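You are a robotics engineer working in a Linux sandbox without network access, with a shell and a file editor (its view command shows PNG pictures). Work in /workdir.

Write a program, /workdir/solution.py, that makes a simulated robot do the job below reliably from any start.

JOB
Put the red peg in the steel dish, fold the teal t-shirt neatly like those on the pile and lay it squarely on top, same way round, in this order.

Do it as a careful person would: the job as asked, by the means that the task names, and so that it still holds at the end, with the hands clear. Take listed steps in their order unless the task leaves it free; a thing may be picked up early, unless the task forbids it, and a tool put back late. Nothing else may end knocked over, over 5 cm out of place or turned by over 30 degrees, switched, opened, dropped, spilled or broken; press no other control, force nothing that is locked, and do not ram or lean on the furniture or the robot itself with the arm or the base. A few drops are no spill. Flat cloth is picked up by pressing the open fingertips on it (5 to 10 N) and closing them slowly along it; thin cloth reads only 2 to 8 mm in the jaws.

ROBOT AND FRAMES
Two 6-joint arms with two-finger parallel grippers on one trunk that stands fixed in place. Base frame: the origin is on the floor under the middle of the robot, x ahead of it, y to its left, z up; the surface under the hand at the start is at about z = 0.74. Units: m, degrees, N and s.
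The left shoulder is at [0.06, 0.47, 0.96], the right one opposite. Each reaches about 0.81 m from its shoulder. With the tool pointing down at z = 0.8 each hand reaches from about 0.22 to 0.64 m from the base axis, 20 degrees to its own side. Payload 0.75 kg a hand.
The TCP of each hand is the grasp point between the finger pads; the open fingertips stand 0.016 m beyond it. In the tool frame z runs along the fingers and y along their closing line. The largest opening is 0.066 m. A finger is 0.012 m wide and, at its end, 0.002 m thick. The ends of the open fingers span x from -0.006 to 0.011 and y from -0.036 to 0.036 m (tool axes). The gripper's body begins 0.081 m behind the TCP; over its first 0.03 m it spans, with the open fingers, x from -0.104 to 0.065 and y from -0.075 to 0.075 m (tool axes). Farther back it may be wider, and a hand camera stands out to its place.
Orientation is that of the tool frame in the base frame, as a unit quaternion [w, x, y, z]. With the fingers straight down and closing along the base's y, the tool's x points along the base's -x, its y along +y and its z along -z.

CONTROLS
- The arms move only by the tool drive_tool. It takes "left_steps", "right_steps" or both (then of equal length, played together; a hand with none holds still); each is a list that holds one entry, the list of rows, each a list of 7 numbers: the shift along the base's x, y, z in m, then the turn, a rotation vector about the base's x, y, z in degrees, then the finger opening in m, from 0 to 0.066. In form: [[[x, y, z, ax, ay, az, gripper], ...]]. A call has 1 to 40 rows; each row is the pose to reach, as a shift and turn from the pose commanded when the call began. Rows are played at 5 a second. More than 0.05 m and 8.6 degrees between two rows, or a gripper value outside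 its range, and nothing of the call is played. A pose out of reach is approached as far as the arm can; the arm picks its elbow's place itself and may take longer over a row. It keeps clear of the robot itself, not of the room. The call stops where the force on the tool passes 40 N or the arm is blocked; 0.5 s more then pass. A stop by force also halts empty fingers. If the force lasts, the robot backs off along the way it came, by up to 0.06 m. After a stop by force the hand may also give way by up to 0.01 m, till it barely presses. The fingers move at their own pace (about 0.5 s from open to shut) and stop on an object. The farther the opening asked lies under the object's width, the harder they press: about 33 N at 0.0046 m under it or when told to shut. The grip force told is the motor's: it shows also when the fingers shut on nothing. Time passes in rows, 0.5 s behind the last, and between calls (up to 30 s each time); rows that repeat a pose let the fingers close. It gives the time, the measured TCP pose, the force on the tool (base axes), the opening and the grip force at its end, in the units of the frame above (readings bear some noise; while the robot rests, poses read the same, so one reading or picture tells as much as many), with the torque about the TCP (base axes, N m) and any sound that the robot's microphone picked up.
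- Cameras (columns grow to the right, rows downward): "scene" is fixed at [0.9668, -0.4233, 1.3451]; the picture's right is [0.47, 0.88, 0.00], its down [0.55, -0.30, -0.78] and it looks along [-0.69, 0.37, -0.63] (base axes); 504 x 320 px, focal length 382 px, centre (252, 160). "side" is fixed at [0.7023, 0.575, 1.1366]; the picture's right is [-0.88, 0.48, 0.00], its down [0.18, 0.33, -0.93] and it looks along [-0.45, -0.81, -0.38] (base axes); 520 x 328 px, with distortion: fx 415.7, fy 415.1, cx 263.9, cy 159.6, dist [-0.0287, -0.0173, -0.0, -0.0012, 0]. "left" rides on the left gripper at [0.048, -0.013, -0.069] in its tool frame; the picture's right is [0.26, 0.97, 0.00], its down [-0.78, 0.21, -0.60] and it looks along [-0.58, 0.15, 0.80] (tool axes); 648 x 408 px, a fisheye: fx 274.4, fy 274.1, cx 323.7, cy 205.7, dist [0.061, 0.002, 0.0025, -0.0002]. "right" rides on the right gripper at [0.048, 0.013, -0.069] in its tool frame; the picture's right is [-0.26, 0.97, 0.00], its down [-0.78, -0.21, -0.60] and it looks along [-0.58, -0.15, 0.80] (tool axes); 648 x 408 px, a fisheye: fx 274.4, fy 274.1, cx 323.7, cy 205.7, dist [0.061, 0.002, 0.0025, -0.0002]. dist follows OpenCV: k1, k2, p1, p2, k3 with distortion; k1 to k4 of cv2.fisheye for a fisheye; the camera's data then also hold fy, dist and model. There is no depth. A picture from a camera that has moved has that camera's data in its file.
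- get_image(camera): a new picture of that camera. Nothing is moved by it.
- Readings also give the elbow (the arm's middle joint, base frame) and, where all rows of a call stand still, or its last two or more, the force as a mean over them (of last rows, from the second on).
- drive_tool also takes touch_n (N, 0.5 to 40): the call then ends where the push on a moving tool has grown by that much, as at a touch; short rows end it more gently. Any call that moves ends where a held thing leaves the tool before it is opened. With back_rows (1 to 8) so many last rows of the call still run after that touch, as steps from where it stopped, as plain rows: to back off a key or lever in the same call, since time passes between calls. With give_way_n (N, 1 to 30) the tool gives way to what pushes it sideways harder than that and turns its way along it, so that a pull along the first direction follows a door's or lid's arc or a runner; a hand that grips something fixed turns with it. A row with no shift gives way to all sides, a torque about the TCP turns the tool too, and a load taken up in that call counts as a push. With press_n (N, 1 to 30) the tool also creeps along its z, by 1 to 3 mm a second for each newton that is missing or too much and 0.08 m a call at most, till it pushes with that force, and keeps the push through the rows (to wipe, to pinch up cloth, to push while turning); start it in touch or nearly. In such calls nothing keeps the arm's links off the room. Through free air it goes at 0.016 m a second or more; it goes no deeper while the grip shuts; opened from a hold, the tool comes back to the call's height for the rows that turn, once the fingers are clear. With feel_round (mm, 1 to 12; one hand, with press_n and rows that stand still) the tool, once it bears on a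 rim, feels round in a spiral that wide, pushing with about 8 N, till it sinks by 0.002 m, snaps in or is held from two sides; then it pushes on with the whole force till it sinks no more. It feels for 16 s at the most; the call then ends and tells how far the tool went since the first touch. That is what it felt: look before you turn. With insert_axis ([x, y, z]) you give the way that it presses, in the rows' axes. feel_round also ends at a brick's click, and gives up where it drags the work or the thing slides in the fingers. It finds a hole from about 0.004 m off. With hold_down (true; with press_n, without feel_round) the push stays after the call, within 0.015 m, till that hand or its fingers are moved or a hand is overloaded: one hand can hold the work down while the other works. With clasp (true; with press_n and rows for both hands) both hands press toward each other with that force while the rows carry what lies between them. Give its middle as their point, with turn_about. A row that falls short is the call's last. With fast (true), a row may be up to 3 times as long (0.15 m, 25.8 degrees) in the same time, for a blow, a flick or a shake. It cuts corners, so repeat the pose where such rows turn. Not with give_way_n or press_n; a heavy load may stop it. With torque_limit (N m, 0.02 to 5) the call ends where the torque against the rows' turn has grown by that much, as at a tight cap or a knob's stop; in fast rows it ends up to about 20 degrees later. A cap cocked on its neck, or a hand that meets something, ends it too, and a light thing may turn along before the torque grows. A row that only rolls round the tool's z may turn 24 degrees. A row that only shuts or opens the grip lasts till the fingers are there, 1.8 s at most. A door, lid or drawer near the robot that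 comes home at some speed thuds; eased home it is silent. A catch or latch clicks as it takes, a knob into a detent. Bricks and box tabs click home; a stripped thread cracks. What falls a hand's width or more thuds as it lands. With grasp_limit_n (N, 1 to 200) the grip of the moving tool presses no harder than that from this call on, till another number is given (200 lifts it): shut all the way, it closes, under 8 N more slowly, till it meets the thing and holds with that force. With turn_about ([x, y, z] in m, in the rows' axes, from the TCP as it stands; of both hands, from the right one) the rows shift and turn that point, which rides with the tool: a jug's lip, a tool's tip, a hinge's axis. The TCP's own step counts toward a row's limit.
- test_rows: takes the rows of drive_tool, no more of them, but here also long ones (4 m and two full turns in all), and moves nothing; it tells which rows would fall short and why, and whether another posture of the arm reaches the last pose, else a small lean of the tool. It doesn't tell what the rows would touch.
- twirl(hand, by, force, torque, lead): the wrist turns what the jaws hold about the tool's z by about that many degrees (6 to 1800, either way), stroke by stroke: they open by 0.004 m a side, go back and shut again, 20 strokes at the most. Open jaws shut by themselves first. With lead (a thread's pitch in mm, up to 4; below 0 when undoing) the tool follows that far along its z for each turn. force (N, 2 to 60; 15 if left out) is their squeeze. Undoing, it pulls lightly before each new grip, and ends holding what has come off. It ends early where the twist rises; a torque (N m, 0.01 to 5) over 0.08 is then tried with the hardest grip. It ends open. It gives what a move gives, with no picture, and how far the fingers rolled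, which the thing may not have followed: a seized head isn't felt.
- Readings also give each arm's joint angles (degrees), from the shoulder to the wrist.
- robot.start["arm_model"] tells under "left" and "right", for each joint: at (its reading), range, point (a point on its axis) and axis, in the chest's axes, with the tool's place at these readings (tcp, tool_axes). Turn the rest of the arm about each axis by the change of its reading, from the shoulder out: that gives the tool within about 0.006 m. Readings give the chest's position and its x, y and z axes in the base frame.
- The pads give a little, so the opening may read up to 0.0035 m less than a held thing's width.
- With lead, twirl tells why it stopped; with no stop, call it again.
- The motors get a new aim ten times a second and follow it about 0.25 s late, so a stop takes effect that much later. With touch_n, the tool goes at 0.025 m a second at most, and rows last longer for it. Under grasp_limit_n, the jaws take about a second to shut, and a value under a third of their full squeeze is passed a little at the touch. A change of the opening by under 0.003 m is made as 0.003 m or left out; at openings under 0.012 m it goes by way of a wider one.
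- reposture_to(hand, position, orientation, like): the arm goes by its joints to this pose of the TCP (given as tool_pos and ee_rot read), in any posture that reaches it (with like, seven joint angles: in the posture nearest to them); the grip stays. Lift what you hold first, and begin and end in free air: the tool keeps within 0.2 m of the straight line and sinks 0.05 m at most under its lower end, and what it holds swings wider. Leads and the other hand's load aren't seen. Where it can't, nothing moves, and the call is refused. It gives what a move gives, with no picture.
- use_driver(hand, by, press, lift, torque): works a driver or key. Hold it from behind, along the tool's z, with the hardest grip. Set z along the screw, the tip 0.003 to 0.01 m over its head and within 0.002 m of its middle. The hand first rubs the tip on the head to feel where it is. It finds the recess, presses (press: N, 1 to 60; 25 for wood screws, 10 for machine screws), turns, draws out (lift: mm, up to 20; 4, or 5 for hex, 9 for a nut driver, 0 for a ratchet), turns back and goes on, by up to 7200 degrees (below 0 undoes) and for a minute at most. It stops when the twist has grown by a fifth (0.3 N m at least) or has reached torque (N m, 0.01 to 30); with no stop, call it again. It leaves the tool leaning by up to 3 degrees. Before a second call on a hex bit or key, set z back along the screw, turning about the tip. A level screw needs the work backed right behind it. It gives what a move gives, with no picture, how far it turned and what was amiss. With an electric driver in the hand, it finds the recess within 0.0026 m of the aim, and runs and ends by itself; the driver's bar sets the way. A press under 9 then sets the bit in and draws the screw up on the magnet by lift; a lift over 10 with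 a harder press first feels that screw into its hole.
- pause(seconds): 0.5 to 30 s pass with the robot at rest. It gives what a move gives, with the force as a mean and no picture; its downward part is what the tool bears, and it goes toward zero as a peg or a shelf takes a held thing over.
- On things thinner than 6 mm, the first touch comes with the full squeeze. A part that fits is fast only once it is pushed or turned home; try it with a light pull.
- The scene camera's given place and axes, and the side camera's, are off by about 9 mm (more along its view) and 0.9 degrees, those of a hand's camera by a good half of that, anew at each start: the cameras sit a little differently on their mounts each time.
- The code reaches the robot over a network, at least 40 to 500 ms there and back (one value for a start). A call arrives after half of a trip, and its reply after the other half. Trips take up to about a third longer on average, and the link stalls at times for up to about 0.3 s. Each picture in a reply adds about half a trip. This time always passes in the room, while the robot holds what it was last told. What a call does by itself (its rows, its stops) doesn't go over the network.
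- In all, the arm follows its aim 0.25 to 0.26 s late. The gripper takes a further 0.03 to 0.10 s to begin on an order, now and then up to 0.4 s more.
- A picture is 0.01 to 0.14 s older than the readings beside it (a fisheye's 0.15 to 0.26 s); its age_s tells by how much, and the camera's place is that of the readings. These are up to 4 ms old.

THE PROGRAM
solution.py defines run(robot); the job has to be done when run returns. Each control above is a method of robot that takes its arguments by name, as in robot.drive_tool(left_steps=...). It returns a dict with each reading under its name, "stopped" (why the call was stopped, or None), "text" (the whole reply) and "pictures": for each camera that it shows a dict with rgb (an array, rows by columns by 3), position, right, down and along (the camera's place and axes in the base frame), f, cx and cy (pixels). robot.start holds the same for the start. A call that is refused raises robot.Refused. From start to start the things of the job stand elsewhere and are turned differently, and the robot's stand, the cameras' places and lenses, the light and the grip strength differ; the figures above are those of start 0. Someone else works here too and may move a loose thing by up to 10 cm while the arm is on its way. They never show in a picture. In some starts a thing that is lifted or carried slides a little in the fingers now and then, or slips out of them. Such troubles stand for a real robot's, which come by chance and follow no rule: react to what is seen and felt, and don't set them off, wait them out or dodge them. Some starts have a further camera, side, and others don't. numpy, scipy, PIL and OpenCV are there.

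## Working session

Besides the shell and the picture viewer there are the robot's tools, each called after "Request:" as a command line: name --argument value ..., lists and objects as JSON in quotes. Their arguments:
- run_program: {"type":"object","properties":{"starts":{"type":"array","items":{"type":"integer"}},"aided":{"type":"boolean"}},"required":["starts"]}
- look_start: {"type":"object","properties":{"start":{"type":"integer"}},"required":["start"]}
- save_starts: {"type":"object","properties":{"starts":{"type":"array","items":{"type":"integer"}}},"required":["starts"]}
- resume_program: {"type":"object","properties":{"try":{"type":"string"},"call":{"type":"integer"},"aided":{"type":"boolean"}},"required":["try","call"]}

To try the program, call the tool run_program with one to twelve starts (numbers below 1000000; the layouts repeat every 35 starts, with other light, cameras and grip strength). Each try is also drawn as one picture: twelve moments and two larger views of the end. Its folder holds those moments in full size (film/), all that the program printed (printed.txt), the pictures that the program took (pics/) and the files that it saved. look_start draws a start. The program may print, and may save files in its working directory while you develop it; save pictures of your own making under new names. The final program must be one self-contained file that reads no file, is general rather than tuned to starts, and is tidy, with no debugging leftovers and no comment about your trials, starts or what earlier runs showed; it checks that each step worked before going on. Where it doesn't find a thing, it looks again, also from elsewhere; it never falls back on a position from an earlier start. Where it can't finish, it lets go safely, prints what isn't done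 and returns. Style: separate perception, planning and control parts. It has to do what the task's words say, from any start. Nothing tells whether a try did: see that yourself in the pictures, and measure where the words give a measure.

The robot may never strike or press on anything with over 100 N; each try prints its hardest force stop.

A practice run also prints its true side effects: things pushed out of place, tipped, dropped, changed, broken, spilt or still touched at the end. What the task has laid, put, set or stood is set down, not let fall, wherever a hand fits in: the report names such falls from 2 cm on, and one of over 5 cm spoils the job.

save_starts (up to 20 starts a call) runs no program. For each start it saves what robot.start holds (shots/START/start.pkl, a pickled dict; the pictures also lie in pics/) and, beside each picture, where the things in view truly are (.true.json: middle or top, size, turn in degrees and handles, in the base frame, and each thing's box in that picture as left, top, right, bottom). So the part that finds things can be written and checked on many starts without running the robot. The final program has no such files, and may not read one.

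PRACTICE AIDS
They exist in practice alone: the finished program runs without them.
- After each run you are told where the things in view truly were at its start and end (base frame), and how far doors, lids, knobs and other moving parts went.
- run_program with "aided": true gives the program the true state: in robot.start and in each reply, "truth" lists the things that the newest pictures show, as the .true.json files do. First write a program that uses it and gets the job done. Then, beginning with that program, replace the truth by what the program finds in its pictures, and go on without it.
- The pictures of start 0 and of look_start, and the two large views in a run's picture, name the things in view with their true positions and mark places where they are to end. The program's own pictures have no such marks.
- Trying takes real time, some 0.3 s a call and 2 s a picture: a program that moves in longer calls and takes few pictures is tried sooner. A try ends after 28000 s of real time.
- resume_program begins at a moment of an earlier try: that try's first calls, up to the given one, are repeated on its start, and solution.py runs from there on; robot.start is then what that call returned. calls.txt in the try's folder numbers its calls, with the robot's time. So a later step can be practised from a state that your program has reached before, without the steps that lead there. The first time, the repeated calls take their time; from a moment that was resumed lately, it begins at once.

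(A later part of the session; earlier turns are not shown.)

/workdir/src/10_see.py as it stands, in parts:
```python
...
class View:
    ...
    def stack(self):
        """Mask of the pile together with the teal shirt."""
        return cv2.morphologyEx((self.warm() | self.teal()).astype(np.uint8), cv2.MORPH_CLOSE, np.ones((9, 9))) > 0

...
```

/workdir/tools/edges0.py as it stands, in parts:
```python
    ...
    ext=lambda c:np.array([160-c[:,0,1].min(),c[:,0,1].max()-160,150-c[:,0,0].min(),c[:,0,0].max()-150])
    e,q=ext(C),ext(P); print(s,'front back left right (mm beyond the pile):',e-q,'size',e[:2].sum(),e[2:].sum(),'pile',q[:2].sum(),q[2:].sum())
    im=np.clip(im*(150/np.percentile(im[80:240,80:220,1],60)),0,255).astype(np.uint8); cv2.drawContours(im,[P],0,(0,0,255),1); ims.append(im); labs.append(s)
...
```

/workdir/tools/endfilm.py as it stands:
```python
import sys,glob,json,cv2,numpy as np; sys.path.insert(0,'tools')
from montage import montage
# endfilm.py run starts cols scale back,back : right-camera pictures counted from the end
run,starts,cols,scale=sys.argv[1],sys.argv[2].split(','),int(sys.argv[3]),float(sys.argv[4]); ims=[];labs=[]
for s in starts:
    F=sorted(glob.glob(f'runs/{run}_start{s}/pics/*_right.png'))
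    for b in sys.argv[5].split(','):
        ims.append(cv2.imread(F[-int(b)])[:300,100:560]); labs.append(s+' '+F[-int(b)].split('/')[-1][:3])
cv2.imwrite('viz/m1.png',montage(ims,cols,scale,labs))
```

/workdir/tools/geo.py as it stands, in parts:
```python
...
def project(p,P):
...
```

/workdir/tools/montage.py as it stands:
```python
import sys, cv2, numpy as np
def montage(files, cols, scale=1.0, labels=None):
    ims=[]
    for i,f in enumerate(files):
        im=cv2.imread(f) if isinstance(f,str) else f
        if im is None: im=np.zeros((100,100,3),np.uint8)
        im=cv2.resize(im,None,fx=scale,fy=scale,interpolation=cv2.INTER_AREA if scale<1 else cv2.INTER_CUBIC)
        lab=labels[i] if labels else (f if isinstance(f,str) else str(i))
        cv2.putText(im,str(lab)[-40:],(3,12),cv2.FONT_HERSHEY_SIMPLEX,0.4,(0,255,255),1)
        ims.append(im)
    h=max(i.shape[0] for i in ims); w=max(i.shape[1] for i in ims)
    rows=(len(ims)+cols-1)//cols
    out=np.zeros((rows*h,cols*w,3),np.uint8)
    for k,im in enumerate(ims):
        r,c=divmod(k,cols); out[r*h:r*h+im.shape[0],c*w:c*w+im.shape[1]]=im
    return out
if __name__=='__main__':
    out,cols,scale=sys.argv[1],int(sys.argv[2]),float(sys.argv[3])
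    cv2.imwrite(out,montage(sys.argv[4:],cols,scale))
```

Request:
run_program --starts '[140,143,146,149,152,155,158,161,164,167,170,173]'

```text
start 140: the program ran to its end; ended at 313 s after 179 calls; force stops 0; side effects: none; picture: runs/034_start140/film.png
truly, at the start (base frame, m): red peg middle [0.319, -0.205, 0.748], turned -177.0 degrees; tee dish top [0.56, -0.35, 0.744], turned -90.0 degrees; teal t-shirt middle [0.492, 0.152, 0.742], its own corners (two of the hem, then the upper outer ends) [[0.312, -0.069, 0.742], [0.225, 0.252, 0.742], [0.537, 0.425, 0.743], [0.669, -0.062, 0.743]], the middle of its top edge [0.688, 0.204, 0.742], 100% lying open; folded orange t-shirt middle [0.345, -0.433, 0.792], turned -87.0 degrees; folded yellow t-shirt middle [0.358, -0.431, 0.771], turned -86.0 degrees; folded red t-shirt middle [0.352, -0.428, 0.75], turned -89.0 degrees; steel dish middle [0.56, -0.35, 0.754], turned -90.0 degrees
truly, at the end (base frame, m): red peg middle [0.553, -0.351, 0.752], turned 93.0 degrees; tee dish top [0.557, -0.351, 0.744], turned -90.0 degrees; teal t-shirt middle [0.344, -0.435, 0.815], its own corners (two of the hem, then the upper outer ends) [[0.439, -0.393, 0.807], [0.444, -0.485, 0.807], [0.389, -0.39, 0.816], [0.386, -0.506, 0.817]], the middle of its top edge [0.46, -0.43, 0.804], 27% lying open; steel dish middle [0.557, -0.351, 0.754], turned -90.0 degrees; folded orange t-shirt middle [0.351, -0.433, 0.792], turned -89.0 degrees; folded yellow t-shirt middle [0.364, -0.432, 0.771], turned -89.0 degrees; folded red t-shirt middle [0.36, -0.432, 0.75], turned -89.0 degrees; green key cap middle [0.37, 0.485, 0.75], turned 180.0 degrees; red peg box middle [0.43, -0.605, 0.755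], turned -3.0 degrees; silver key cap middle [0.37, 0.54, 0.75], turned -180.0 degrees; black display block middle [0.465, 0.54, 0.746], turned -90.0 degrees; purple whitener bottle middle [0.53, -0.71, 0.775], turned -90.0 degrees; yellow laundry soap middle [0.295, -0.605, 0.755], turned 3.0 degrees; silver key cap middle [0.37, 0.595, 0.75], turned 180.0 degrees; green starch box middle [0.42, -0.7, 0.756], turned 1.0 degrees
truly, parts that move: brown carton left wall turns from 90 (shut) to 0 (open) degrees: 2 at the start, 2 to 2 on the way, 2 at the end; brown carton left bottom flap turns from 90 (shut) to 0 (open) degrees: 0 at the start, 0 to 0 on the way, 0 at the end; brown carton left top flap turns from 90 (shut) to 0 (open) degrees: 0 at the start, 0 to 0 on the way, 0 at the end
Done.

start 143: the program ran to its end; ended at 386 s after 205 calls; force stops 0; side effects: none; picture: runs/034_start143/film.png
truly, at the start (base frame, m): red peg middle [0.437, -0.194, 0.748], turned 38.0 degrees; tee dish top [0.56, -0.35, 0.744], turned -90.0 degrees; teal t-shirt middle [0.517, 0.13, 0.742], its own corners (two of the hem, then the upper outer ends) [[0.31, -0.066, 0.742], [0.265, 0.264, 0.742], [0.597, 0.395, 0.743], [0.665, -0.105, 0.743]], the middle of its top edge [0.718, 0.157, 0.742], 100% lying open; folded orange t-shirt middle [0.342, -0.424, 0.792], turned -88.0 degrees; folded yellow t-shirt middle [0.355, -0.423, 0.771], turned -87.0 degrees; folded red t-shirt middle [0.347, -0.42, 0.75], turned -90.0 degrees; steel dish middle [0.56, -0.35, 0.754], turned -90.0 degrees
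truly, at the end (base frame, m): red peg middle [0.556, -0.352, 0.752], turned -88.0 degrees; tee dish top [0.56, -0.35, 0.744], turned -90.0 degrees; teal t-shirt middle [0.346, -0.412, 0.811], its own corners (two of the hem, then the upper outer ends) [[0.42, -0.315, 0.784], [0.429, -0.532, 0.797], [0.4, -0.373, 0.812], [0.446, -0.435, 0.803]], the middle of its top edge [0.464, -0.415, 0.8], 31% lying open; steel dish middle [0.56, -0.35, 0.754], turned -90.0 degrees; folded orange t-shirt middle [0.346, -0.423, 0.792], turned -90.0 degrees; folded yellow t-shirt middle [0.359, -0.421, 0.771], turned -89.0 degrees; folded red t-shirt middle [0.355, -0.42, 0.75], turned -90.0 degrees; green key cap middle [0.37, 0.485, 0.75], turned 180.0 degrees; silver key cap middle [0.295, 0.485, 0.75], turned 180.0 degrees; red peg box middle [0.43, -0.605, 0.755], turned -3.0 degrees; silver key cap middle [0.37, 0.54, 0.75], turned 180.0 degrees; black display block middle [0.465, 0.54, 0.746], turned -90.0 degrees; purple whitener bottle middle [0.53, -0.71, 0.775], turned -90.0 degrees; yellow laundry soap middle [0.295, -0.605, 0.755], turned 3.0 degrees; green starch box middle [0.42, -0.7, 0.756], turned 1.0 degrees
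truly, parts that move: brown carton left wall turns from 90 (shut) to 0 (open) degrees: 2 at the start, 2 to 2 on the way, 2 at the end; brown carton left bottom flap turns from 90 (shut) to 0 (open) degrees: 0 at the start, 0 to 0 on the way, 0 at the end; brown carton left top flap turns from 90 (shut) to 0 (open) degrees: 0 at the start, 0 to 0 on the way, 0 at the end
Not done: lay the t-shirt squarely on the pile.

start 146: the program ran to its end; ended at 378 s after 187 calls; force stops 0; side effects: none; picture: runs/034_start146/film.png
truly, at the start (base frame, m): red peg middle [0.282, -0.172, 0.748], turned -126.0 degrees; tee dish top [0.56, -0.35, 0.744], turned -90.0 degrees; teal t-shirt middle [0.493, 0.182, 0.742], its own corners (two of the hem, then the upper outer ends) [[0.288, -0.016, 0.742], [0.24, 0.314, 0.742], [0.571, 0.448, 0.743], [0.643, -0.052, 0.743]], the middle of its top edge [0.694, 0.211, 0.742], 100% lying open; folded orange t-shirt middle [0.343, -0.39, 0.792], turned -87.0 degrees; folded yellow t-shirt middle [0.356, -0.388, 0.771], turned -86.0 degrees; folded red t-shirt middle [0.349, -0.385, 0.75], turned -88.0 degrees; steel dish middle [0.56, -0.35, 0.754], turned -90.0 degrees
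truly, at the end (base frame, m): red peg middle [0.551, -0.348, 0.752], turned 89.0 degrees; tee dish top [0.557, -0.351, 0.744], turned -90.0 degrees; teal t-shirt middle [0.339, -0.38, 0.814], its own corners (two of the hem, then the upper outer ends) [[0.429, -0.28, 0.784], [0.426, -0.455, 0.805], [0.388, -0.334, 0.815], [0.407, -0.446, 0.818]], the middle of its top edge [0.453, -0.394, 0.804], 29% lying open; steel dish middle [0.557, -0.351, 0.754], turned -90.0 degrees; folded orange t-shirt middle [0.347, -0.39, 0.792], turned -89.0 degrees; folded yellow t-shirt middle [0.361, -0.389, 0.771], turned -89.0 degrees; folded red t-shirt middle [0.356, -0.388, 0.75], turned -89.0 degrees; green key cap middle [0.37, 0.485, 0.75], turned 180.0 degrees; silver key cap middle [0.295, 0.485, 0.75], turned 180.0 degrees; red peg box middle [0.43, -0.605, 0.755], turned -3.0 degrees; silver key cap middle [0.37, 0.54, 0.75], turned 180.0 degrees; silver key cap middle [0.295, 0.54, 0.75], turned 180.0 degrees; black display block middle [0.465, 0.54, 0.746], turned -90.0 degrees; purple whitener bottle middle [0.53, -0.71, 0.775], turned -90.0 degrees; yellow laundry soap middle [0.295, -0.605, 0.755], turned 3.0 degrees; silver key cap middle [0.37, 0.595, 0.75], turned 180.0 degrees
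truly, parts that move: brown carton left wall turns from 90 (shut) to 0 (open) degrees: 2 at the start, 2 to 2 on the way, 2 at the end; brown carton left bottom flap turns from 90 (shut) to 0 (open) degrees: 0 at the start, 0 to 0 on the way, 0 at the end
Done.

start 149: the program ran to its end; ended at 362 s after 197 calls; force stops 1, the hardest at 40 N; side effects: none; picture: runs/034_start149/film.png
truly, at the start (base frame, m): red peg middle [0.332, -0.154, 0.748], turned -148.0 degrees; tee dish top [0.51, -0.3, 0.744], turned -90.0 degrees; teal t-shirt middle [0.438, 0.18, 0.742], its own corners (two of the hem, then the upper outer ends) [[0.222, -0.006, 0.742], [0.193, 0.326, 0.742], [0.531, 0.442, 0.743], [0.574, -0.061, 0.743]], the middle of its top edge [0.64, 0.198, 0.742], 100% lying open; folded orange t-shirt middle [0.297, -0.328, 0.792], turned -95.0 degrees; folded yellow t-shirt middle [0.307, -0.334, 0.771], turned -94.0 degrees; folded red t-shirt middle [0.301, -0.33, 0.75], turned -97.0 degrees; steel dish middle [0.51, -0.3, 0.754], turned -90.0 degrees; red peg box middle [0.38, -0.555, 0.755], turned -3.0 degrees; yellow laundry soap middle [0.245, -0.555, 0.755], turned 3.0 degrees
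truly, at the end (base frame, m): red peg middle [0.506, -0.3, 0.752], turned 92.0 degrees; tee dish top [0.51, -0.3, 0.744], turned -90.0 degrees; teal t-shirt middle [0.303, -0.319, 0.813], its own corners (two of the hem, then the upper outer ends) [[0.396, -0.257, 0.804], [0.389, -0.416, 0.808], [0.351, -0.271, 0.818], [0.349, -0.385, 0.814]], the middle of its top edge [0.422, -0.335, 0.804], 29% lying open; steel dish middle [0.51, -0.3, 0.754], turned -90.0 degrees; folded orange t-shirt middle [0.311, -0.327, 0.792], turned -98.0 degrees; folded yellow t-shirt middle [0.321, -0.334, 0.771], turned -97.0 degrees; folded red t-shirt middle [0.316, -0.333, 0.75], turned -98.0 degrees; red peg box middle [0.38, -0.555, 0.755], turned -3.0 degrees; purple whitener bottle middle [0.48, -0.66, 0.775], turned -90.0 degrees; yellow laundry soap middle [0.245, -0.555, 0.755], turned 3.0 degrees; green starch box middle [0.37, -0.65, 0.756], turned 1.0 degrees
truly, parts that move: brown carton left wall turns from 90 (shut) to 0 (open) degrees: 2 at the start, 2 to 2 on the way, 2 at the end; brown carton left bottom flap turns from 90 (shut) to 0 (open) degrees: 0 at the start, 0 to 0 on the way, 0 at the end
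Done.

start 152: the program ran to its end; ended at 384 s after 235 calls; force stops 0; side effects: none; picture: runs/034_start152/film.png
truly, at the start (base frame, m): red peg middle [0.313, -0.161, 0.748], turned -4.0 degrees; tee dish top [0.56, -0.35, 0.744], turned -90.0 degrees; teal t-shirt middle [0.482, 0.127, 0.742], its own corners (two of the hem, then the upper outer ends) [[0.252, -0.042, 0.742], [0.249, 0.291, 0.742], [0.595, 0.38, 0.743], [0.599, -0.125, 0.743]], the middle of its top edge [0.685, 0.129, 0.742], 100% lying open; folded orange t-shirt middle [0.34, -0.397, 0.792], turned -90.0 degrees; folded yellow t-shirt middle [0.353, -0.398, 0.771], turned -89.0 degrees; folded red t-shirt middle [0.345, -0.395, 0.75], turned -91.0 degrees; steel dish middle [0.56, -0.35, 0.754], turned -90.0 degrees
truly, at the end (base frame, m): red peg middle [0.555, -0.347, 0.752], turned -92.0 degrees; tee dish top [0.56, -0.35, 0.744], turned -90.0 degrees; teal t-shirt middle [0.337, -0.388, 0.816], its own corners (two of the hem, then the upper outer ends) [[0.444, -0.346, 0.807], [0.434, -0.428, 0.807], [0.378, -0.33, 0.817], [0.383, -0.447, 0.811]], the middle of its top edge [0.449, -0.386, 0.805], 25% lying open; steel dish middle [0.56, -0.35, 0.754], turned -90.0 degrees; folded orange t-shirt middle [0.346, -0.398, 0.792], turned -91.0 degrees; folded yellow t-shirt middle [0.357, -0.399, 0.771], turned -91.0 degrees; folded red t-shirt middle [0.353, -0.398, 0.75], turned -92.0 degrees; green key cap middle [0.37, 0.485, 0.75], turned 180.0 degrees; silver key cap middle [0.295, 0.485, 0.75], turned 180.0 degrees; red peg box middle [0.43, -0.605, 0.755], turned -3.0 degrees; silver key cap middle [0.37, 0.54, 0.75], turned 180.0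 degrees; silver key cap middle [0.295, 0.54, 0.75], turned 180.0 degrees; black display block middle [0.465, 0.54, 0.746], turned -90.0 degrees; purple whitener bottle middle [0.53, -0.71, 0.775], turned -90.0 degrees; silver key cap middle [0.37, 0.595, 0.75], turned 180.0 degrees; red key cap middle [0.295, 0.595, 0.75], turned 180.0 degrees
truly, parts that move: brown carton left wall turns from 90 (shut) to 0 (open) degrees: 2 at the start, 2 to 2 on the way, 2 at the end; brown carton left bottom flap turns from 90 (shut) to 0 (open) degrees: 0 at the start, 0 to 0 on the way, 0 at the end
Done.

start 155: the program ran to its end; ended at 355 s after 205 calls; force stops 0; side effects: none; picture: runs/034_start155/film.png
truly, at the start (base frame, m): red peg middle [0.314, -0.146, 0.748], turned -111.0 degrees; tee dish top [0.56, -0.3, 0.744], turned -90.0 degrees; teal t-shirt middle [0.484, 0.173, 0.742], its own corners (two of the hem, then the upper outer ends) [[0.267, -0.012, 0.742], [0.24, 0.319, 0.742], [0.578, 0.433, 0.743], [0.619, -0.07, 0.743]], the middle of its top edge [0.686, 0.189, 0.742], 100% lying open; folded orange t-shirt middle [0.344, -0.354, 0.792], turned -88.0 degrees; folded yellow t-shirt middle [0.357, -0.353, 0.771], turned -87.0 degrees; folded red t-shirt middle [0.35, -0.35, 0.75], turned -89.0 degrees; steel dish middle [0.56, -0.3, 0.754], turned -90.0 degrees; yellow laundry soap middle [0.295, -0.555, 0.755], turned 3.0 degrees
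truly, at the end (base frame, m): red peg middle [0.557, -0.303, 0.752], turned 93.0 degrees; tee dish top [0.56, -0.3, 0.744], turned -90.0 degrees; teal t-shirt middle [0.328, -0.355, 0.815], its own corners (two of the hem, then the upper outer ends) [[0.411, -0.319, 0.808], [0.425, -0.42, 0.808], [0.365, -0.285, 0.816], [0.385, -0.413, 0.812]], the middle of its top edge [0.452, -0.342, 0.809], 27% lying open; steel dish middle [0.56, -0.3, 0.754], turned -90.0 degrees; folded orange t-shirt middle [0.343, -0.355, 0.792], turned -90.0 degrees; folded yellow t-shirt middle [0.355, -0.355, 0.771], turned -90.0 degrees; folded red t-shirt middle [0.35, -0.355, 0.75], turned -90.0 degrees; red peg box middle [0.43, -0.555, 0.755], turned -3.0 degrees; green key cap middle [0.37, 0.535, 0.75], turned 180.0 degrees; purple whitener bottle middle [0.53, -0.66, 0.775], turned -90.0 degrees; silver key cap middle [0.37, 0.59, 0.75], turned -180.0 degrees; yellow laundry soap middle [0.295, -0.555, 0.755], turned 3.0 degrees; green starch box middle [0.42, -0.65, 0.756], turned 1.0 degrees
truly, parts that move: brown carton left wall turns from 90 (shut) to 0 (open) degrees: 2 at the start, 2 to 2 on the way, 2 at the end; brown carton left bottom flap turns from 90 (shut) to 0 (open) degrees: 0 at the start, 0 to 0 on the way, 0 at the end; brown carton left top flap turns from 90 (shut) to 0 (open) degrees: 0 at the start, 0 to 0 on the way, 0 at the end
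Done.

start 158: the program ran to its end; ended at 304 s after 187 calls; force stops 0; side effects: none; picture: runs/034_start158/film.png
truly, at the start (base frame, m): red peg middle [0.406, -0.185, 0.748], turned -155.0 degrees; tee dish top [0.51, -0.35, 0.744], turned -90.0 degrees; teal t-shirt middle [0.472, 0.165, 0.742], its own corners (two of the hem, then the upper outer ends) [[0.249, -0.013, 0.742], [0.233, 0.32, 0.742], [0.574, 0.423, 0.743], [0.6, -0.081, 0.743]], the middle of its top edge [0.675, 0.175, 0.742], 100% lying open; folded orange t-shirt middle [0.297, -0.377, 0.792], turned -88.0 degrees; folded yellow t-shirt middle [0.31, -0.376, 0.771], turned -87.0 degrees; folded red t-shirt middle [0.302, -0.373, 0.75], turned -90.0 degrees; steel dish middle [0.51, -0.35, 0.754], turned -90.0 degrees
truly, at the end (base frame, m): red peg middle [0.503, -0.349, 0.752], turned 89.0 degrees; tee dish top [0.508, -0.351, 0.744], turned -90.0 degrees; teal t-shirt middle [0.296, -0.375, 0.815], its own corners (two of the hem, then the upper outer ends) [[0.395, -0.346, 0.808], [0.397, -0.433, 0.807], [0.341, -0.322, 0.816], [0.328, -0.452, 0.813]], the middle of its top edge [0.414, -0.383, 0.804], 26% lying open; steel dish middle [0.508, -0.351, 0.754], turned -90.0 degrees; folded orange t-shirt middle [0.316, -0.374, 0.792], turned -91.0 degrees; folded yellow t-shirt middle [0.327, -0.374, 0.771], turned -90.0 degrees; folded red t-shirt middle [0.322, -0.374, 0.75], turned -91.0 degrees; green key cap middle [0.32, 0.485, 0.75], turned 180.0 degrees; silver key cap middle [0.245, 0.485, 0.75], turned 180.0 degrees; red peg box middle [0.38, -0.605, 0.755], turned -3.0 degrees; silver key cap middle [0.32, 0.54, 0.75], turned 180.0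 degrees; silver key cap middle [0.245, 0.54, 0.75], turned 180.0 degrees; black display block middle [0.415, 0.54, 0.746], turned -90.0 degrees; purple whitener bottle middle [0.48, -0.71, 0.775], turned -90.0 degrees; silver key cap middle [0.32, 0.595, 0.75], turned 180.0 degrees; yellow laundry soap middle [0.245, -0.605, 0.755], turned 3.0 degrees
truly, parts that move: brown carton left wall turns from 90 (shut) to 0 (open) degrees: 2 at the start, 2 to 2 on the way, 2 at the end; brown carton left bottom flap turns from 90 (shut) to 0 (open) degrees: 0 at the start, 0 to 0 on the way, 0 at the end
Done.

start 161: the program ran to its end; ended at 410 s after 213 calls; force stops 0; side effects: none; picture: runs/034_start161/film.png
truly, at the start (base frame, m): red peg middle [0.345, -0.13, 0.748], turned -94.0 degrees; tee dish top [0.56, -0.35, 0.744], turned -90.0 degrees; teal t-shirt middle [0.499, 0.114, 0.742], its own corners (two of the hem, then the upper outer ends) [[0.294, -0.085, 0.742], [0.246, 0.245, 0.742], [0.576, 0.38, 0.743], [0.65, -0.119, 0.743]], the middle of its top edge [0.7, 0.144, 0.742], 100% lying open; folded orange t-shirt middle [0.354, -0.404, 0.792], turned -93.0 degrees; folded yellow t-shirt middle [0.364, -0.408, 0.771], turned -92.0 degrees; folded red t-shirt middle [0.358, -0.405, 0.75], turned -95.0 degrees; steel dish middle [0.56, -0.35, 0.754], turned -90.0 degrees; red peg box middle [0.43, -0.605, 0.755], turned -3.0 degrees; yellow laundry soap middle [0.295, -0.605, 0.755], turned 3.0 degrees
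truly, at the end (base frame, m): red peg middle [0.554, -0.345, 0.752], turned 88.0 degrees; tee dish top [0.56, -0.35, 0.744], turned -90.0 degrees; teal t-shirt middle [0.336, -0.405, 0.814], its own corners (two of the hem, then the upper outer ends) [[0.429, -0.403, 0.809], [0.421, -0.508, 0.808], [0.386, -0.345, 0.823], [0.38, -0.47, 0.811]], the middle of its top edge [0.452, -0.402, 0.804], 28% lying open; steel dish middle [0.56, -0.35, 0.754], turned -90.0 degrees; folded orange t-shirt middle [0.347, -0.405, 0.792], turned -97.0 degrees; folded yellow t-shirt middle [0.357, -0.412, 0.771], turned -96.0 degrees; folded red t-shirt middle [0.354, -0.411, 0.75], turned -96.0 degrees; red peg box middle [0.43, -0.605, 0.755], turned -3.0 degrees; black display block middle [0.465, 0.54, 0.746], turned -90.0 degrees; purple whitener bottle middle [0.53, -0.71, 0.775], turned -90.0 degrees; silver key cap middle [0.37, 0.595, 0.75], turned 180.0 degrees; yellow laundry soap middle [0.295, -0.605, 0.755], turned 3.0 degrees; green starch box middle [0.42, -0.7, 0.756], turned 1.0 degrees
truly, parts that move: brown carton left wall turns from 90 (shut) to 0 (open) degrees: 2 at the start, 2 to 2 on the way, 2 at the end; brown carton left bottom flap turns from 90 (shut) to 0 (open) degrees: 0 at the start, 0 to 0 on the way, 0 at the end
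Done.

start 164: the program ran to its end; ended at 350 s after 205 calls; force stops 0; side effects: none; picture: runs/034_start164/film.png
truly, at the start (base frame, m): red peg middle [0.315, -0.142, 0.748], turned 170.0 degrees; tee dish top [0.56, -0.35, 0.744], turned -90.0 degrees; teal t-shirt middle [0.501, 0.132, 0.742], its own corners (two of the hem, then the upper outer ends) [[0.289, -0.058, 0.742], [0.253, 0.273, 0.742], [0.588, 0.396, 0.743], [0.642, -0.106, 0.743]], the middle of its top edge [0.703, 0.154, 0.742], 100% lying open; folded orange t-shirt middle [0.344, -0.418, 0.792], turned -89.0 degrees; folded yellow t-shirt middle [0.357, -0.418, 0.771], turned -88.0 degrees; folded red t-shirt middle [0.349, -0.415, 0.75], turned -90.0 degrees; steel dish middle [0.56, -0.35, 0.754], turned -90.0 degrees
truly, at the end (base frame, m): red peg middle [0.556, -0.346, 0.752], turned 92.0 degrees; tee dish top [0.56, -0.35, 0.744], turned -90.0 degrees; teal t-shirt middle [0.345, -0.418, 0.815], its own corners (two of the hem, then the upper outer ends) [[0.444, -0.371, 0.807], [0.439, -0.502, 0.807], [0.4, -0.372, 0.826], [0.403, -0.476, 0.812]], the middle of its top edge [0.46, -0.414, 0.804], 28% lying open; steel dish middle [0.56, -0.35, 0.754], turned -90.0 degrees; folded orange t-shirt middle [0.351, -0.415, 0.792], turned -92.0 degrees; folded yellow t-shirt middle [0.362, -0.417, 0.771], turned -91.0 degrees; folded red t-shirt middle [0.359, -0.416, 0.75], turned -92.0 degrees; green key cap middle [0.37, 0.485, 0.75], turned 180.0 degrees; red peg box middle [0.43, -0.605, 0.755], turned -3.0 degrees; silver key cap middle [0.37, 0.54, 0.75], turned 180.0 degrees; black display block middle [0.465, 0.54, 0.746], turned -90.0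 degrees; purple whitener bottle middle [0.53, -0.71, 0.775], turned -90.0 degrees; yellow laundry soap middle [0.295, -0.605, 0.755], turned 3.0 degrees; green starch box middle [0.42, -0.7, 0.756], turned 1.0 degrees
truly, parts that move: brown carton left wall turns from 90 (shut) to 0 (open) degrees: 2 at the start, 2 to 2 on the way, 2 at the end; brown carton left bottom flap turns from 90 (shut) to 0 (open) degrees: 0 at the start, 0 to 0 on the way, 0 at the end; brown carton left top flap turns from 90 (shut) to 0 (open) degrees: 0 at the start, 0 to 0 on the way, 0 at the end
Done.

start 167: the program ran to its end; ended at 313 s after 181 calls; force stops 1, the hardest at 40 N; side effects: none; picture: runs/034_start167/film.png
truly, at the start (base frame, m): red peg middle [0.257, -0.21, 0.748], turned -60.0 degrees; tee dish top [0.56, -0.35, 0.744], turned -90.0 degrees; teal t-shirt middle [0.491, 0.108, 0.742], its own corners (two of the hem, then the upper outer ends) [[0.275, -0.078, 0.742], [0.246, 0.254, 0.742], [0.584, 0.37, 0.743], [0.627, -0.133, 0.743]], the middle of its top edge [0.693, 0.126, 0.742], 100% lying open; folded orange t-shirt middle [0.341, -0.435, 0.792], turned -88.0 degrees; folded yellow t-shirt middle [0.354, -0.435, 0.771], turned -87.0 degrees; folded red t-shirt middle [0.347, -0.431, 0.75], turned -90.0 degrees; steel dish middle [0.56, -0.35, 0.754], turned -90.0 degrees
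truly, at the end (base frame, m): red peg middle [0.551, -0.345, 0.752], turned -92.0 degrees; tee dish top [0.56, -0.35, 0.744], turned -90.0 degrees; teal t-shirt middle [0.337, -0.433, 0.815], its own corners (two of the hem, then the upper outer ends) [[0.418, -0.406, 0.808], [0.427, -0.504, 0.808], [0.379, -0.367, 0.826], [0.383, -0.499, 0.815]], the middle of its top edge [0.46, -0.428, 0.804], 27% lying open; steel dish middle [0.56, -0.35, 0.754], turned -90.0 degrees; folded orange t-shirt middle [0.349, -0.436, 0.792], turned -90.0 degrees; folded yellow t-shirt middle [0.361, -0.436, 0.771], turned -90.0 degrees; folded red t-shirt middle [0.356, -0.436, 0.75], turned -90.0 degrees; green key cap middle [0.37, 0.485, 0.75], turned 180.0 degrees; silver key cap middle [0.295, 0.485, 0.75], turned 180.0 degrees; red peg box middle [0.43, -0.605, 0.755], turned -3.0 degrees; silver key cap middle [0.295, 0.54, 0.75], turned 180.0 degrees; black display block middle [0.465, 0.54, 0.746], turned -90.0 degrees; purple whitener bottle middle [0.53, -0.71, 0.775], turned -90.0 degrees; yellow laundry soap middle [0.295, -0.605, 0.755], turned 3.0 degrees; green starch box middle [0.42, -0.7, 0.756], turned 1.0 degrees
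truly, parts that move: brown carton left wall turns from 90 (shut) to 0 (open) degrees: 2 at the start, 2 to 2 on the way, 2 at the end; brown carton left bottom flap turns from 90 (shut) to 0 (open) degrees: 0 at the start, 0 to 0 on the way, 0 at the end; brown carton left top flap turns from 90 (shut) to 0 (open) degrees: 0 at the start, 0 to 0 on the way, 0 at the end
Done.

start 170: the program ran to its end; ended at 410 s after 215 calls; force stops 1, the hardest at 40 N; side effects: none; picture: runs/034_start170/film.png
truly, at the start (base frame, m): red peg middle [0.389, -0.111, 0.748], turned -7.0 degrees; tee dish top [0.56, -0.3, 0.744], turned -90.0 degrees; teal t-shirt middle [0.453, 0.127, 0.742], its own corners (two of the hem, then the upper outer ends) [[0.246, -0.069, 0.742], [0.202, 0.261, 0.742], [0.534, 0.392, 0.743], [0.6, -0.108, 0.743]], the middle of its top edge [0.654, 0.153, 0.742], 100% lying open; folded orange t-shirt middle [0.349, -0.401, 0.792], turned -85.0 degrees; steel dish middle [0.56, -0.3, 0.754], turned -90.0 degrees; folded yellow t-shirt middle [0.362, -0.397, 0.771], turned -84.0 degrees; folded red t-shirt middle [0.356, -0.394, 0.75], turned -86.0 degrees; red peg box middle [0.43, -0.555, 0.755], turned -3.0 degrees; yellow laundry soap middle [0.295, -0.555, 0.755], turned 3.0 degrees
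truly, at the end (base frame, m): red peg middle [0.554, -0.299, 0.752], turned -90.0 degrees; tee dish top [0.557, -0.301, 0.744], turned -90.0 degrees; teal t-shirt middle [0.36, -0.397, 0.813], its own corners (two of the hem, then the upper outer ends) [[0.461, -0.316, 0.808], [0.465, -0.501, 0.815], [0.409, -0.342, 0.815], [0.421, -0.447, 0.807]], the middle of its top edge [0.469, -0.387, 0.804], 29% lying open; steel dish middle [0.557, -0.301, 0.754], turned -90.0 degrees; folded orange t-shirt middle [0.362, -0.398, 0.792], turned -87.0 degrees; folded yellow t-shirt middle [0.376, -0.395, 0.771], turned -86.0 degrees; folded red t-shirt middle [0.372, -0.397, 0.75], turned -87.0 degrees; red peg box middle [0.43, -0.555, 0.755], turned -3.0 degrees; green key cap middle [0.37, 0.535, 0.75], turned 180.0 degrees; purple whitener bottle middle [0.53, -0.66, 0.775], turned -90.0 degrees; silver key cap middle [0.37, 0.59, 0.75], turned 180.0 degrees; yellow laundry soap middle [0.294, -0.56, 0.755], turned 0.0 degrees; green starch box middle [0.42, -0.65, 0.756], turned 1.0 degrees
truly, parts that move: brown carton left wall turns from 90 (shut) to 0 (open) degrees: 2 at the start, 2 to 2 on the way, 2 at the end; brown carton left bottom flap turns from 90 (shut) to 0 (open) degrees: 0 at the start, 0 to 0 on the way, 0 at the end; brown carton left top flap turns from 90 (shut) to 0 (open) degrees: 0 at the start, 0 to 0 on the way, 0 at the end
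Not done: lay the t-shirt squarely on the pile.

start 173: the program ran to its end; ended at 302 s after 179 calls; force stops 0; side effects: none; picture: runs/034_start173/film.png
truly, at the start (base frame, m): red peg middle [0.488, -0.14, 0.748], turned -123.0 degrees; tee dish top [0.56, -0.35, 0.744], turned -90.0 degrees; teal t-shirt middle [0.498, 0.145, 0.742], its own corners (two of the hem, then the upper outer ends) [[0.286, -0.046, 0.742], [0.25, 0.285, 0.742], [0.585, 0.408, 0.743], [0.64, -0.094, 0.743]], the middle of its top edge [0.7, 0.167, 0.742], 100% lying open; folded orange t-shirt middle [0.349, -0.423, 0.792], turned -87.0 degrees; folded yellow t-shirt middle [0.362, -0.421, 0.771], turned -86.0 degrees; steel dish middle [0.56, -0.35, 0.754], turned -90.0 degrees; folded red t-shirt middle [0.355, -0.418, 0.75], turned -89.0 degrees; red peg box middle [0.43, -0.605, 0.755], turned -3.0 degrees; yellow laundry soap middle [0.295, -0.605, 0.755], turned 3.0 degrees
truly, at the end (base frame, m): red peg middle [0.555, -0.349, 0.752], turned 90.0 degrees; tee dish top [0.559, -0.35, 0.744], turned -90.0 degrees; teal t-shirt middle [0.337, -0.425, 0.817], its own corners (two of the hem, then the upper outer ends) [[0.433, -0.409, 0.809], [0.422, -0.472, 0.81], [0.377, -0.389, 0.817], [0.394, -0.488, 0.823]], the middle of its top edge [0.453, -0.422, 0.804], 25% lying open; steel dish middle [0.559, -0.35, 0.754], turned -90.0 degrees; folded orange t-shirt middle [0.352, -0.422, 0.792], turned -89.0 degrees; folded yellow t-shirt middle [0.365, -0.422, 0.771], turned -89.0 degrees; folded red t-shirt middle [0.36, -0.422, 0.75], turned -89.0 degrees; green key cap middle [0.37, 0.485, 0.75], turned 180.0 degrees; silver key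 cap middle [0.295, 0.485, 0.75], turned 180.0 degrees; red peg box middle [0.43, -0.605, 0.755], turned -3.0 degrees; silver key cap middle [0.37, 0.54, 0.75], turned -180.0 degrees; silver key cap middle [0.295, 0.54, 0.75], turned -180.0 degrees; black display block middle [0.465, 0.54, 0.746], turned -90.0 degrees; purple whitener bottle middle [0.53, -0.71, 0.775], turned -90.0 degrees; yellow laundry soap middle [0.295, -0.605, 0.755], turned 3.0 degrees; silver key cap middle [0.37, 0.595, 0.75], turned 180.0 degrees
truly, parts that move: brown carton left wall turns from 90 (shut) to 0 (open) degrees: 2 at the start, 2 to 2 on the way, 2 at the end; brown carton left bottom flap turns from 90 (shut) to 0 (open) degrees: 0 at the start, 0 to 0 on the way, 0 at the end; brown carton left top flap turns from 90 (shut) to 0 (open) degrees: 0 at the start, 0 to 0 on the way, 0 at the end
Done.
```

```bash
cd /workdir && S=140,143,146,149,152,155,158,161,164,167,170,173; echo before; python3 tools/edges0.py 034 $S | sed 's/front back left right (mm beyond the pile)://'; echo after; python3 tools/edges.py 034 $S | sed 's/front back left right (mm beyond the pile)://'
```

```text
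before
140  [9 4 4 9] size 233 195 pile 220 182
143  [15  1 25 19] size 244 232 pile 228 188
146  [14  9 19  7] size 245 206 pile 222 180
149  [ 7  6 18 -1] size 234 200 pile 221 183
152  [ 1  6 12 -3] size 229 189 pile 222 180
155  [ 1  9 17 -2] size 234 200 pile 224 185
158  [ 0 13 -1  6] size 238 191 pile 225 186
161  [ 7 10  9 14] size 237 205 pile 220 182
164  [12  2  7 14] size 240 207 pile 226 186
167  [13  8  3 -1] size 245 186 pile 224 184
170  [ 8  3 18 23] size 239 227 pile 228 186
173  [ 2 15 -3  5] size 241 190 pile 224 188
after
140  [9 4 4 9] size 233 195 pile 220 182
143  [15  1 18 20] size 244 226 pile 228 188
146  [14  9 19  7] size 245 206 pile 222 180
149  [16  4 18  1] size 241 202 pile 221 183
152  [ 2  4 12 -6] size 228 186 pile 222 180
155  [10  8 -1  7] size 242 191 pile 224 185
158  [ 4 13 -1  4] size 242 189 pile 225 186
161  [12  8  9 15] size 240 206 pile 220 182
164  [12  2  7 20] size 240 213 pile 226 186
167  [13  8  3 -1] size 245 186 pile 224 184
170  [11  3 15 25] size 242 226 pile 228 186
173  [ 2 15 -3  5] size 241 190 pile 224 188
```

View /workdir/viz/m1.png

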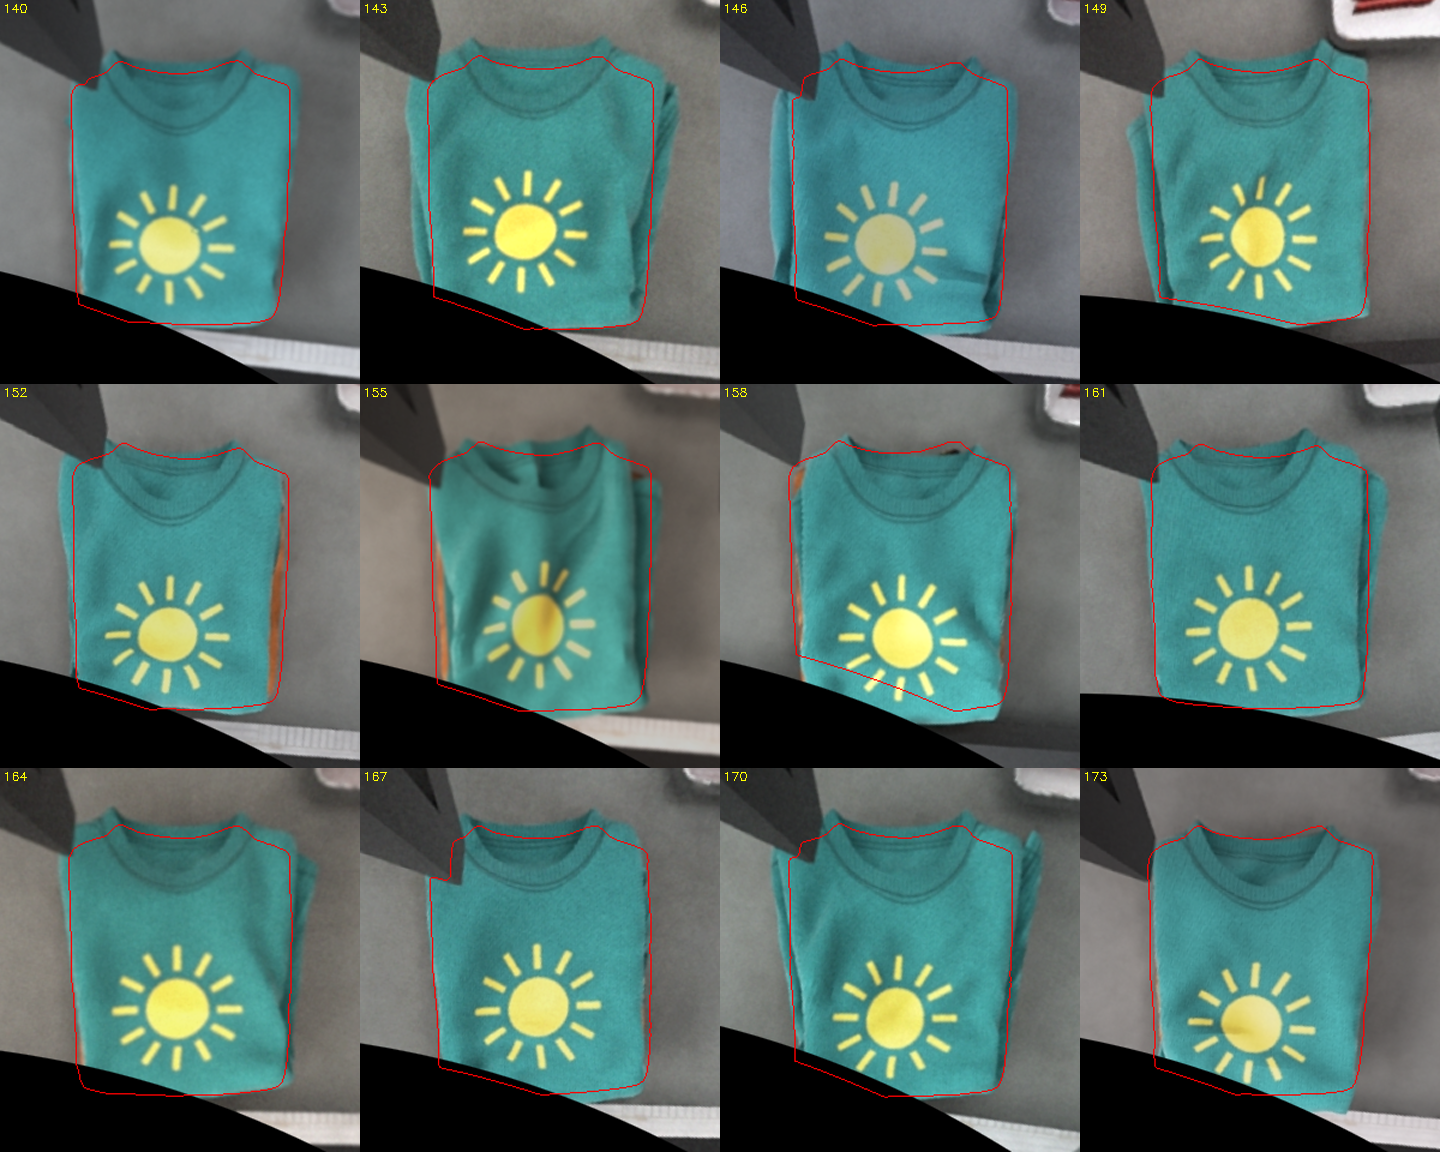

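View /workdir/viz/m2.png

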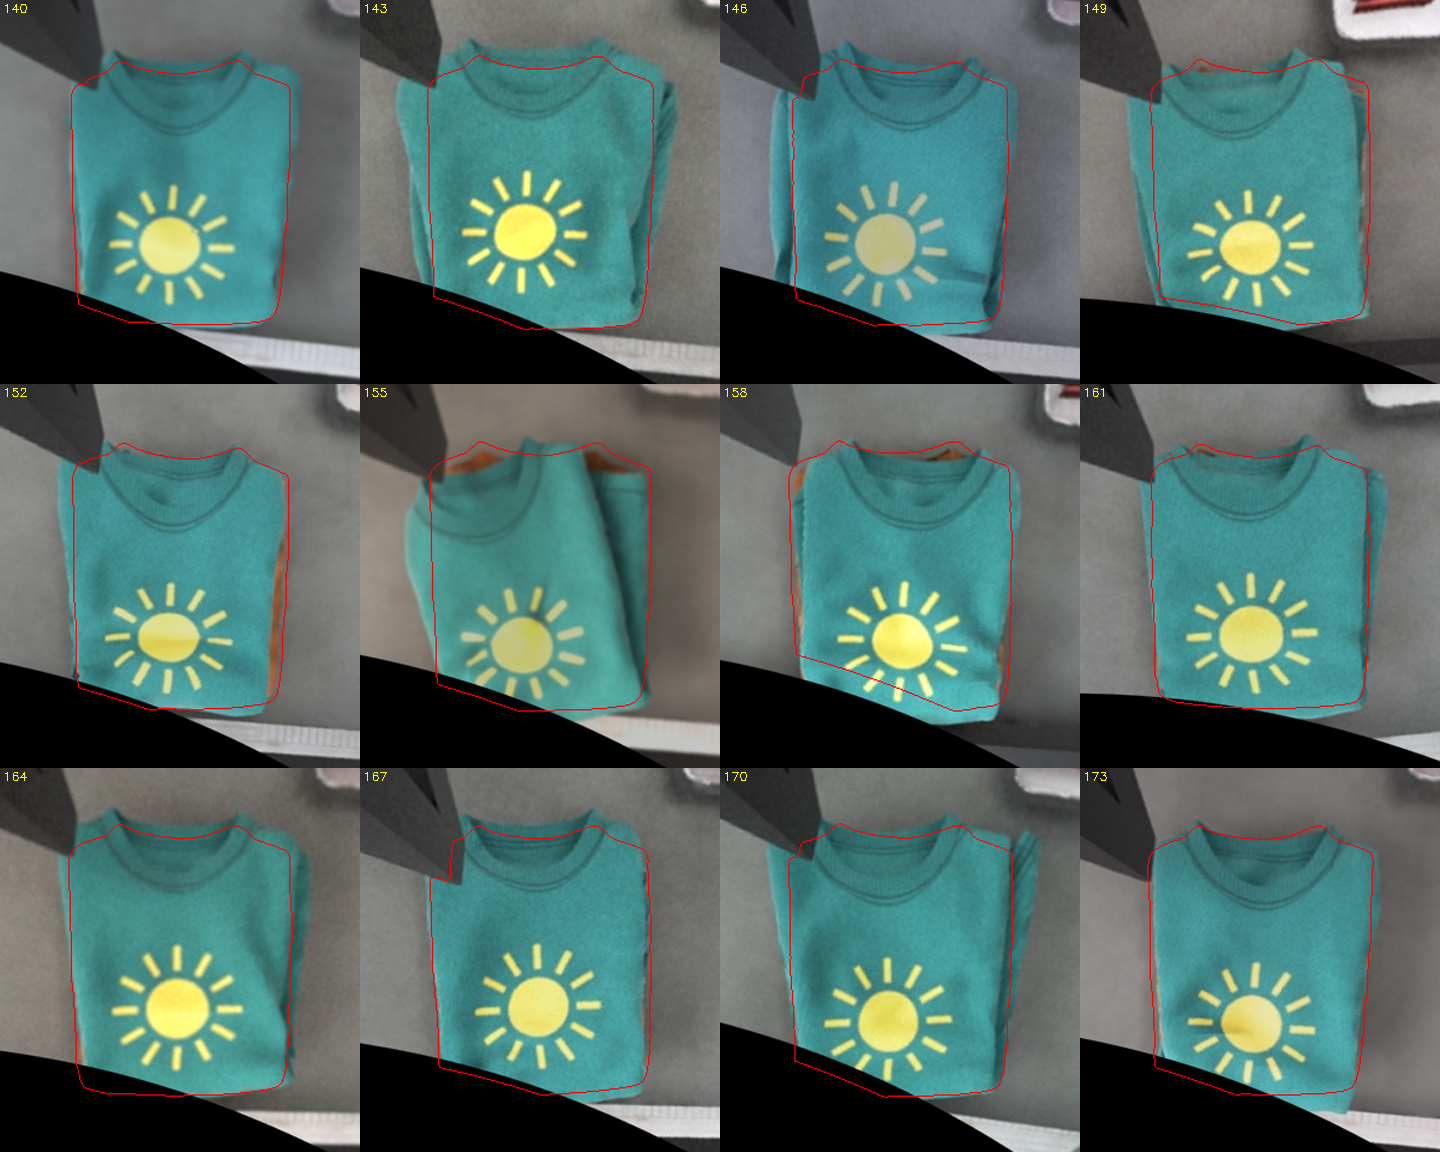

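```bash
cd /workdir && S=140,143,146,149,152,155,158,161,164,167,170,173; python3 tools/endfilm.py 034 $S 4 0.85 3; cp viz/m1.png viz/e1.png; cat > tools/bundle.py <<'E'
import sys,glob,json,cv2,numpy as np; sys.path.insert(0,'tools')
from geo import project; from montage import montage
def load(f):
    p=json.load(open(f[:-3]+'json')); p={k:np.array(v) if isinstance(v,list) else v for k,v in p.items()}; p['f_']=f; p['n']=f.split('/')[-1][:3]; return p
def rect(p,c,a,z):
    S,T=np.meshgrid(np.arange(.16,-.16,-.001),np.arange(.15,-.15,-.001),indexing='ij')
    P=np.stack([c[0]+S*np.cos(a)-T*np.sin(a),c[1]+S*np.sin(a)+T*np.cos(a),np.full_like(S,z)],-1)
    uv=project(p,P.reshape(-1,3)); uv=(uv[0] if isinstance(uv,tuple) else uv).reshape(*S.shape,2).astype(np.float32)
    return cv2.remap(cv2.imread(p['f_']),uv[...,0],uv[...,1],cv2.INTER_LINEAR)
def out(im):
    b,g,r=np.moveaxis(cv2.GaussianBlur(im.astype(np.float32),(0,0),1),-1,0)
    return max(cv2.findContours((((np.minimum(g,b)-r)/(g+12))>0.2).astype(np.uint8),0,1)[0],key=cv2.contourArea)
ims=[];labs=[]
for s in sys.argv[2].split(','):
    F=[load(f) for f in sorted(glob.glob(f'runs/{sys.argv[1]}_start{s}/pics/*_left.png'))]
    p=F[-2]; c=np.array([0.32,0.115]); a=np.radians(-30)
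    for _ in range(2):
        (u,v),(w,h),r=cv2.minAreaRect(out(rect(p,c,a,0.75))); r=(r+45)%90-45
        ds,dt=(160-v)/1e3,(150-u)/1e3; c=c+[ds*np.cos(a)-dt*np.sin(a),ds*np.sin(a)+dt*np.cos(a)]; a-=np.radians(r)
    im=rect(p,c,a,0.75); x,y,w,h=cv2.boundingRect(out(im))
    ims.append(np.clip(im*(150/np.percentile(im[80:240,80:220,1],60)),0,255).astype(np.uint8)); labs.append(f'{s} {w}x{h}'); print(s,w,h)
cv2.imwrite('viz/m1.png',montage(ims,4,1.1,labs))
E
python3 tools/bundle.py 034 $S
```

```text
140 179 227
143 189 231
146 187 227
149 181 227
152 171 219
155 177 227
158 181 218
161 170 219
164 179 225
167 173 231
170 168 215
173 177 225
```

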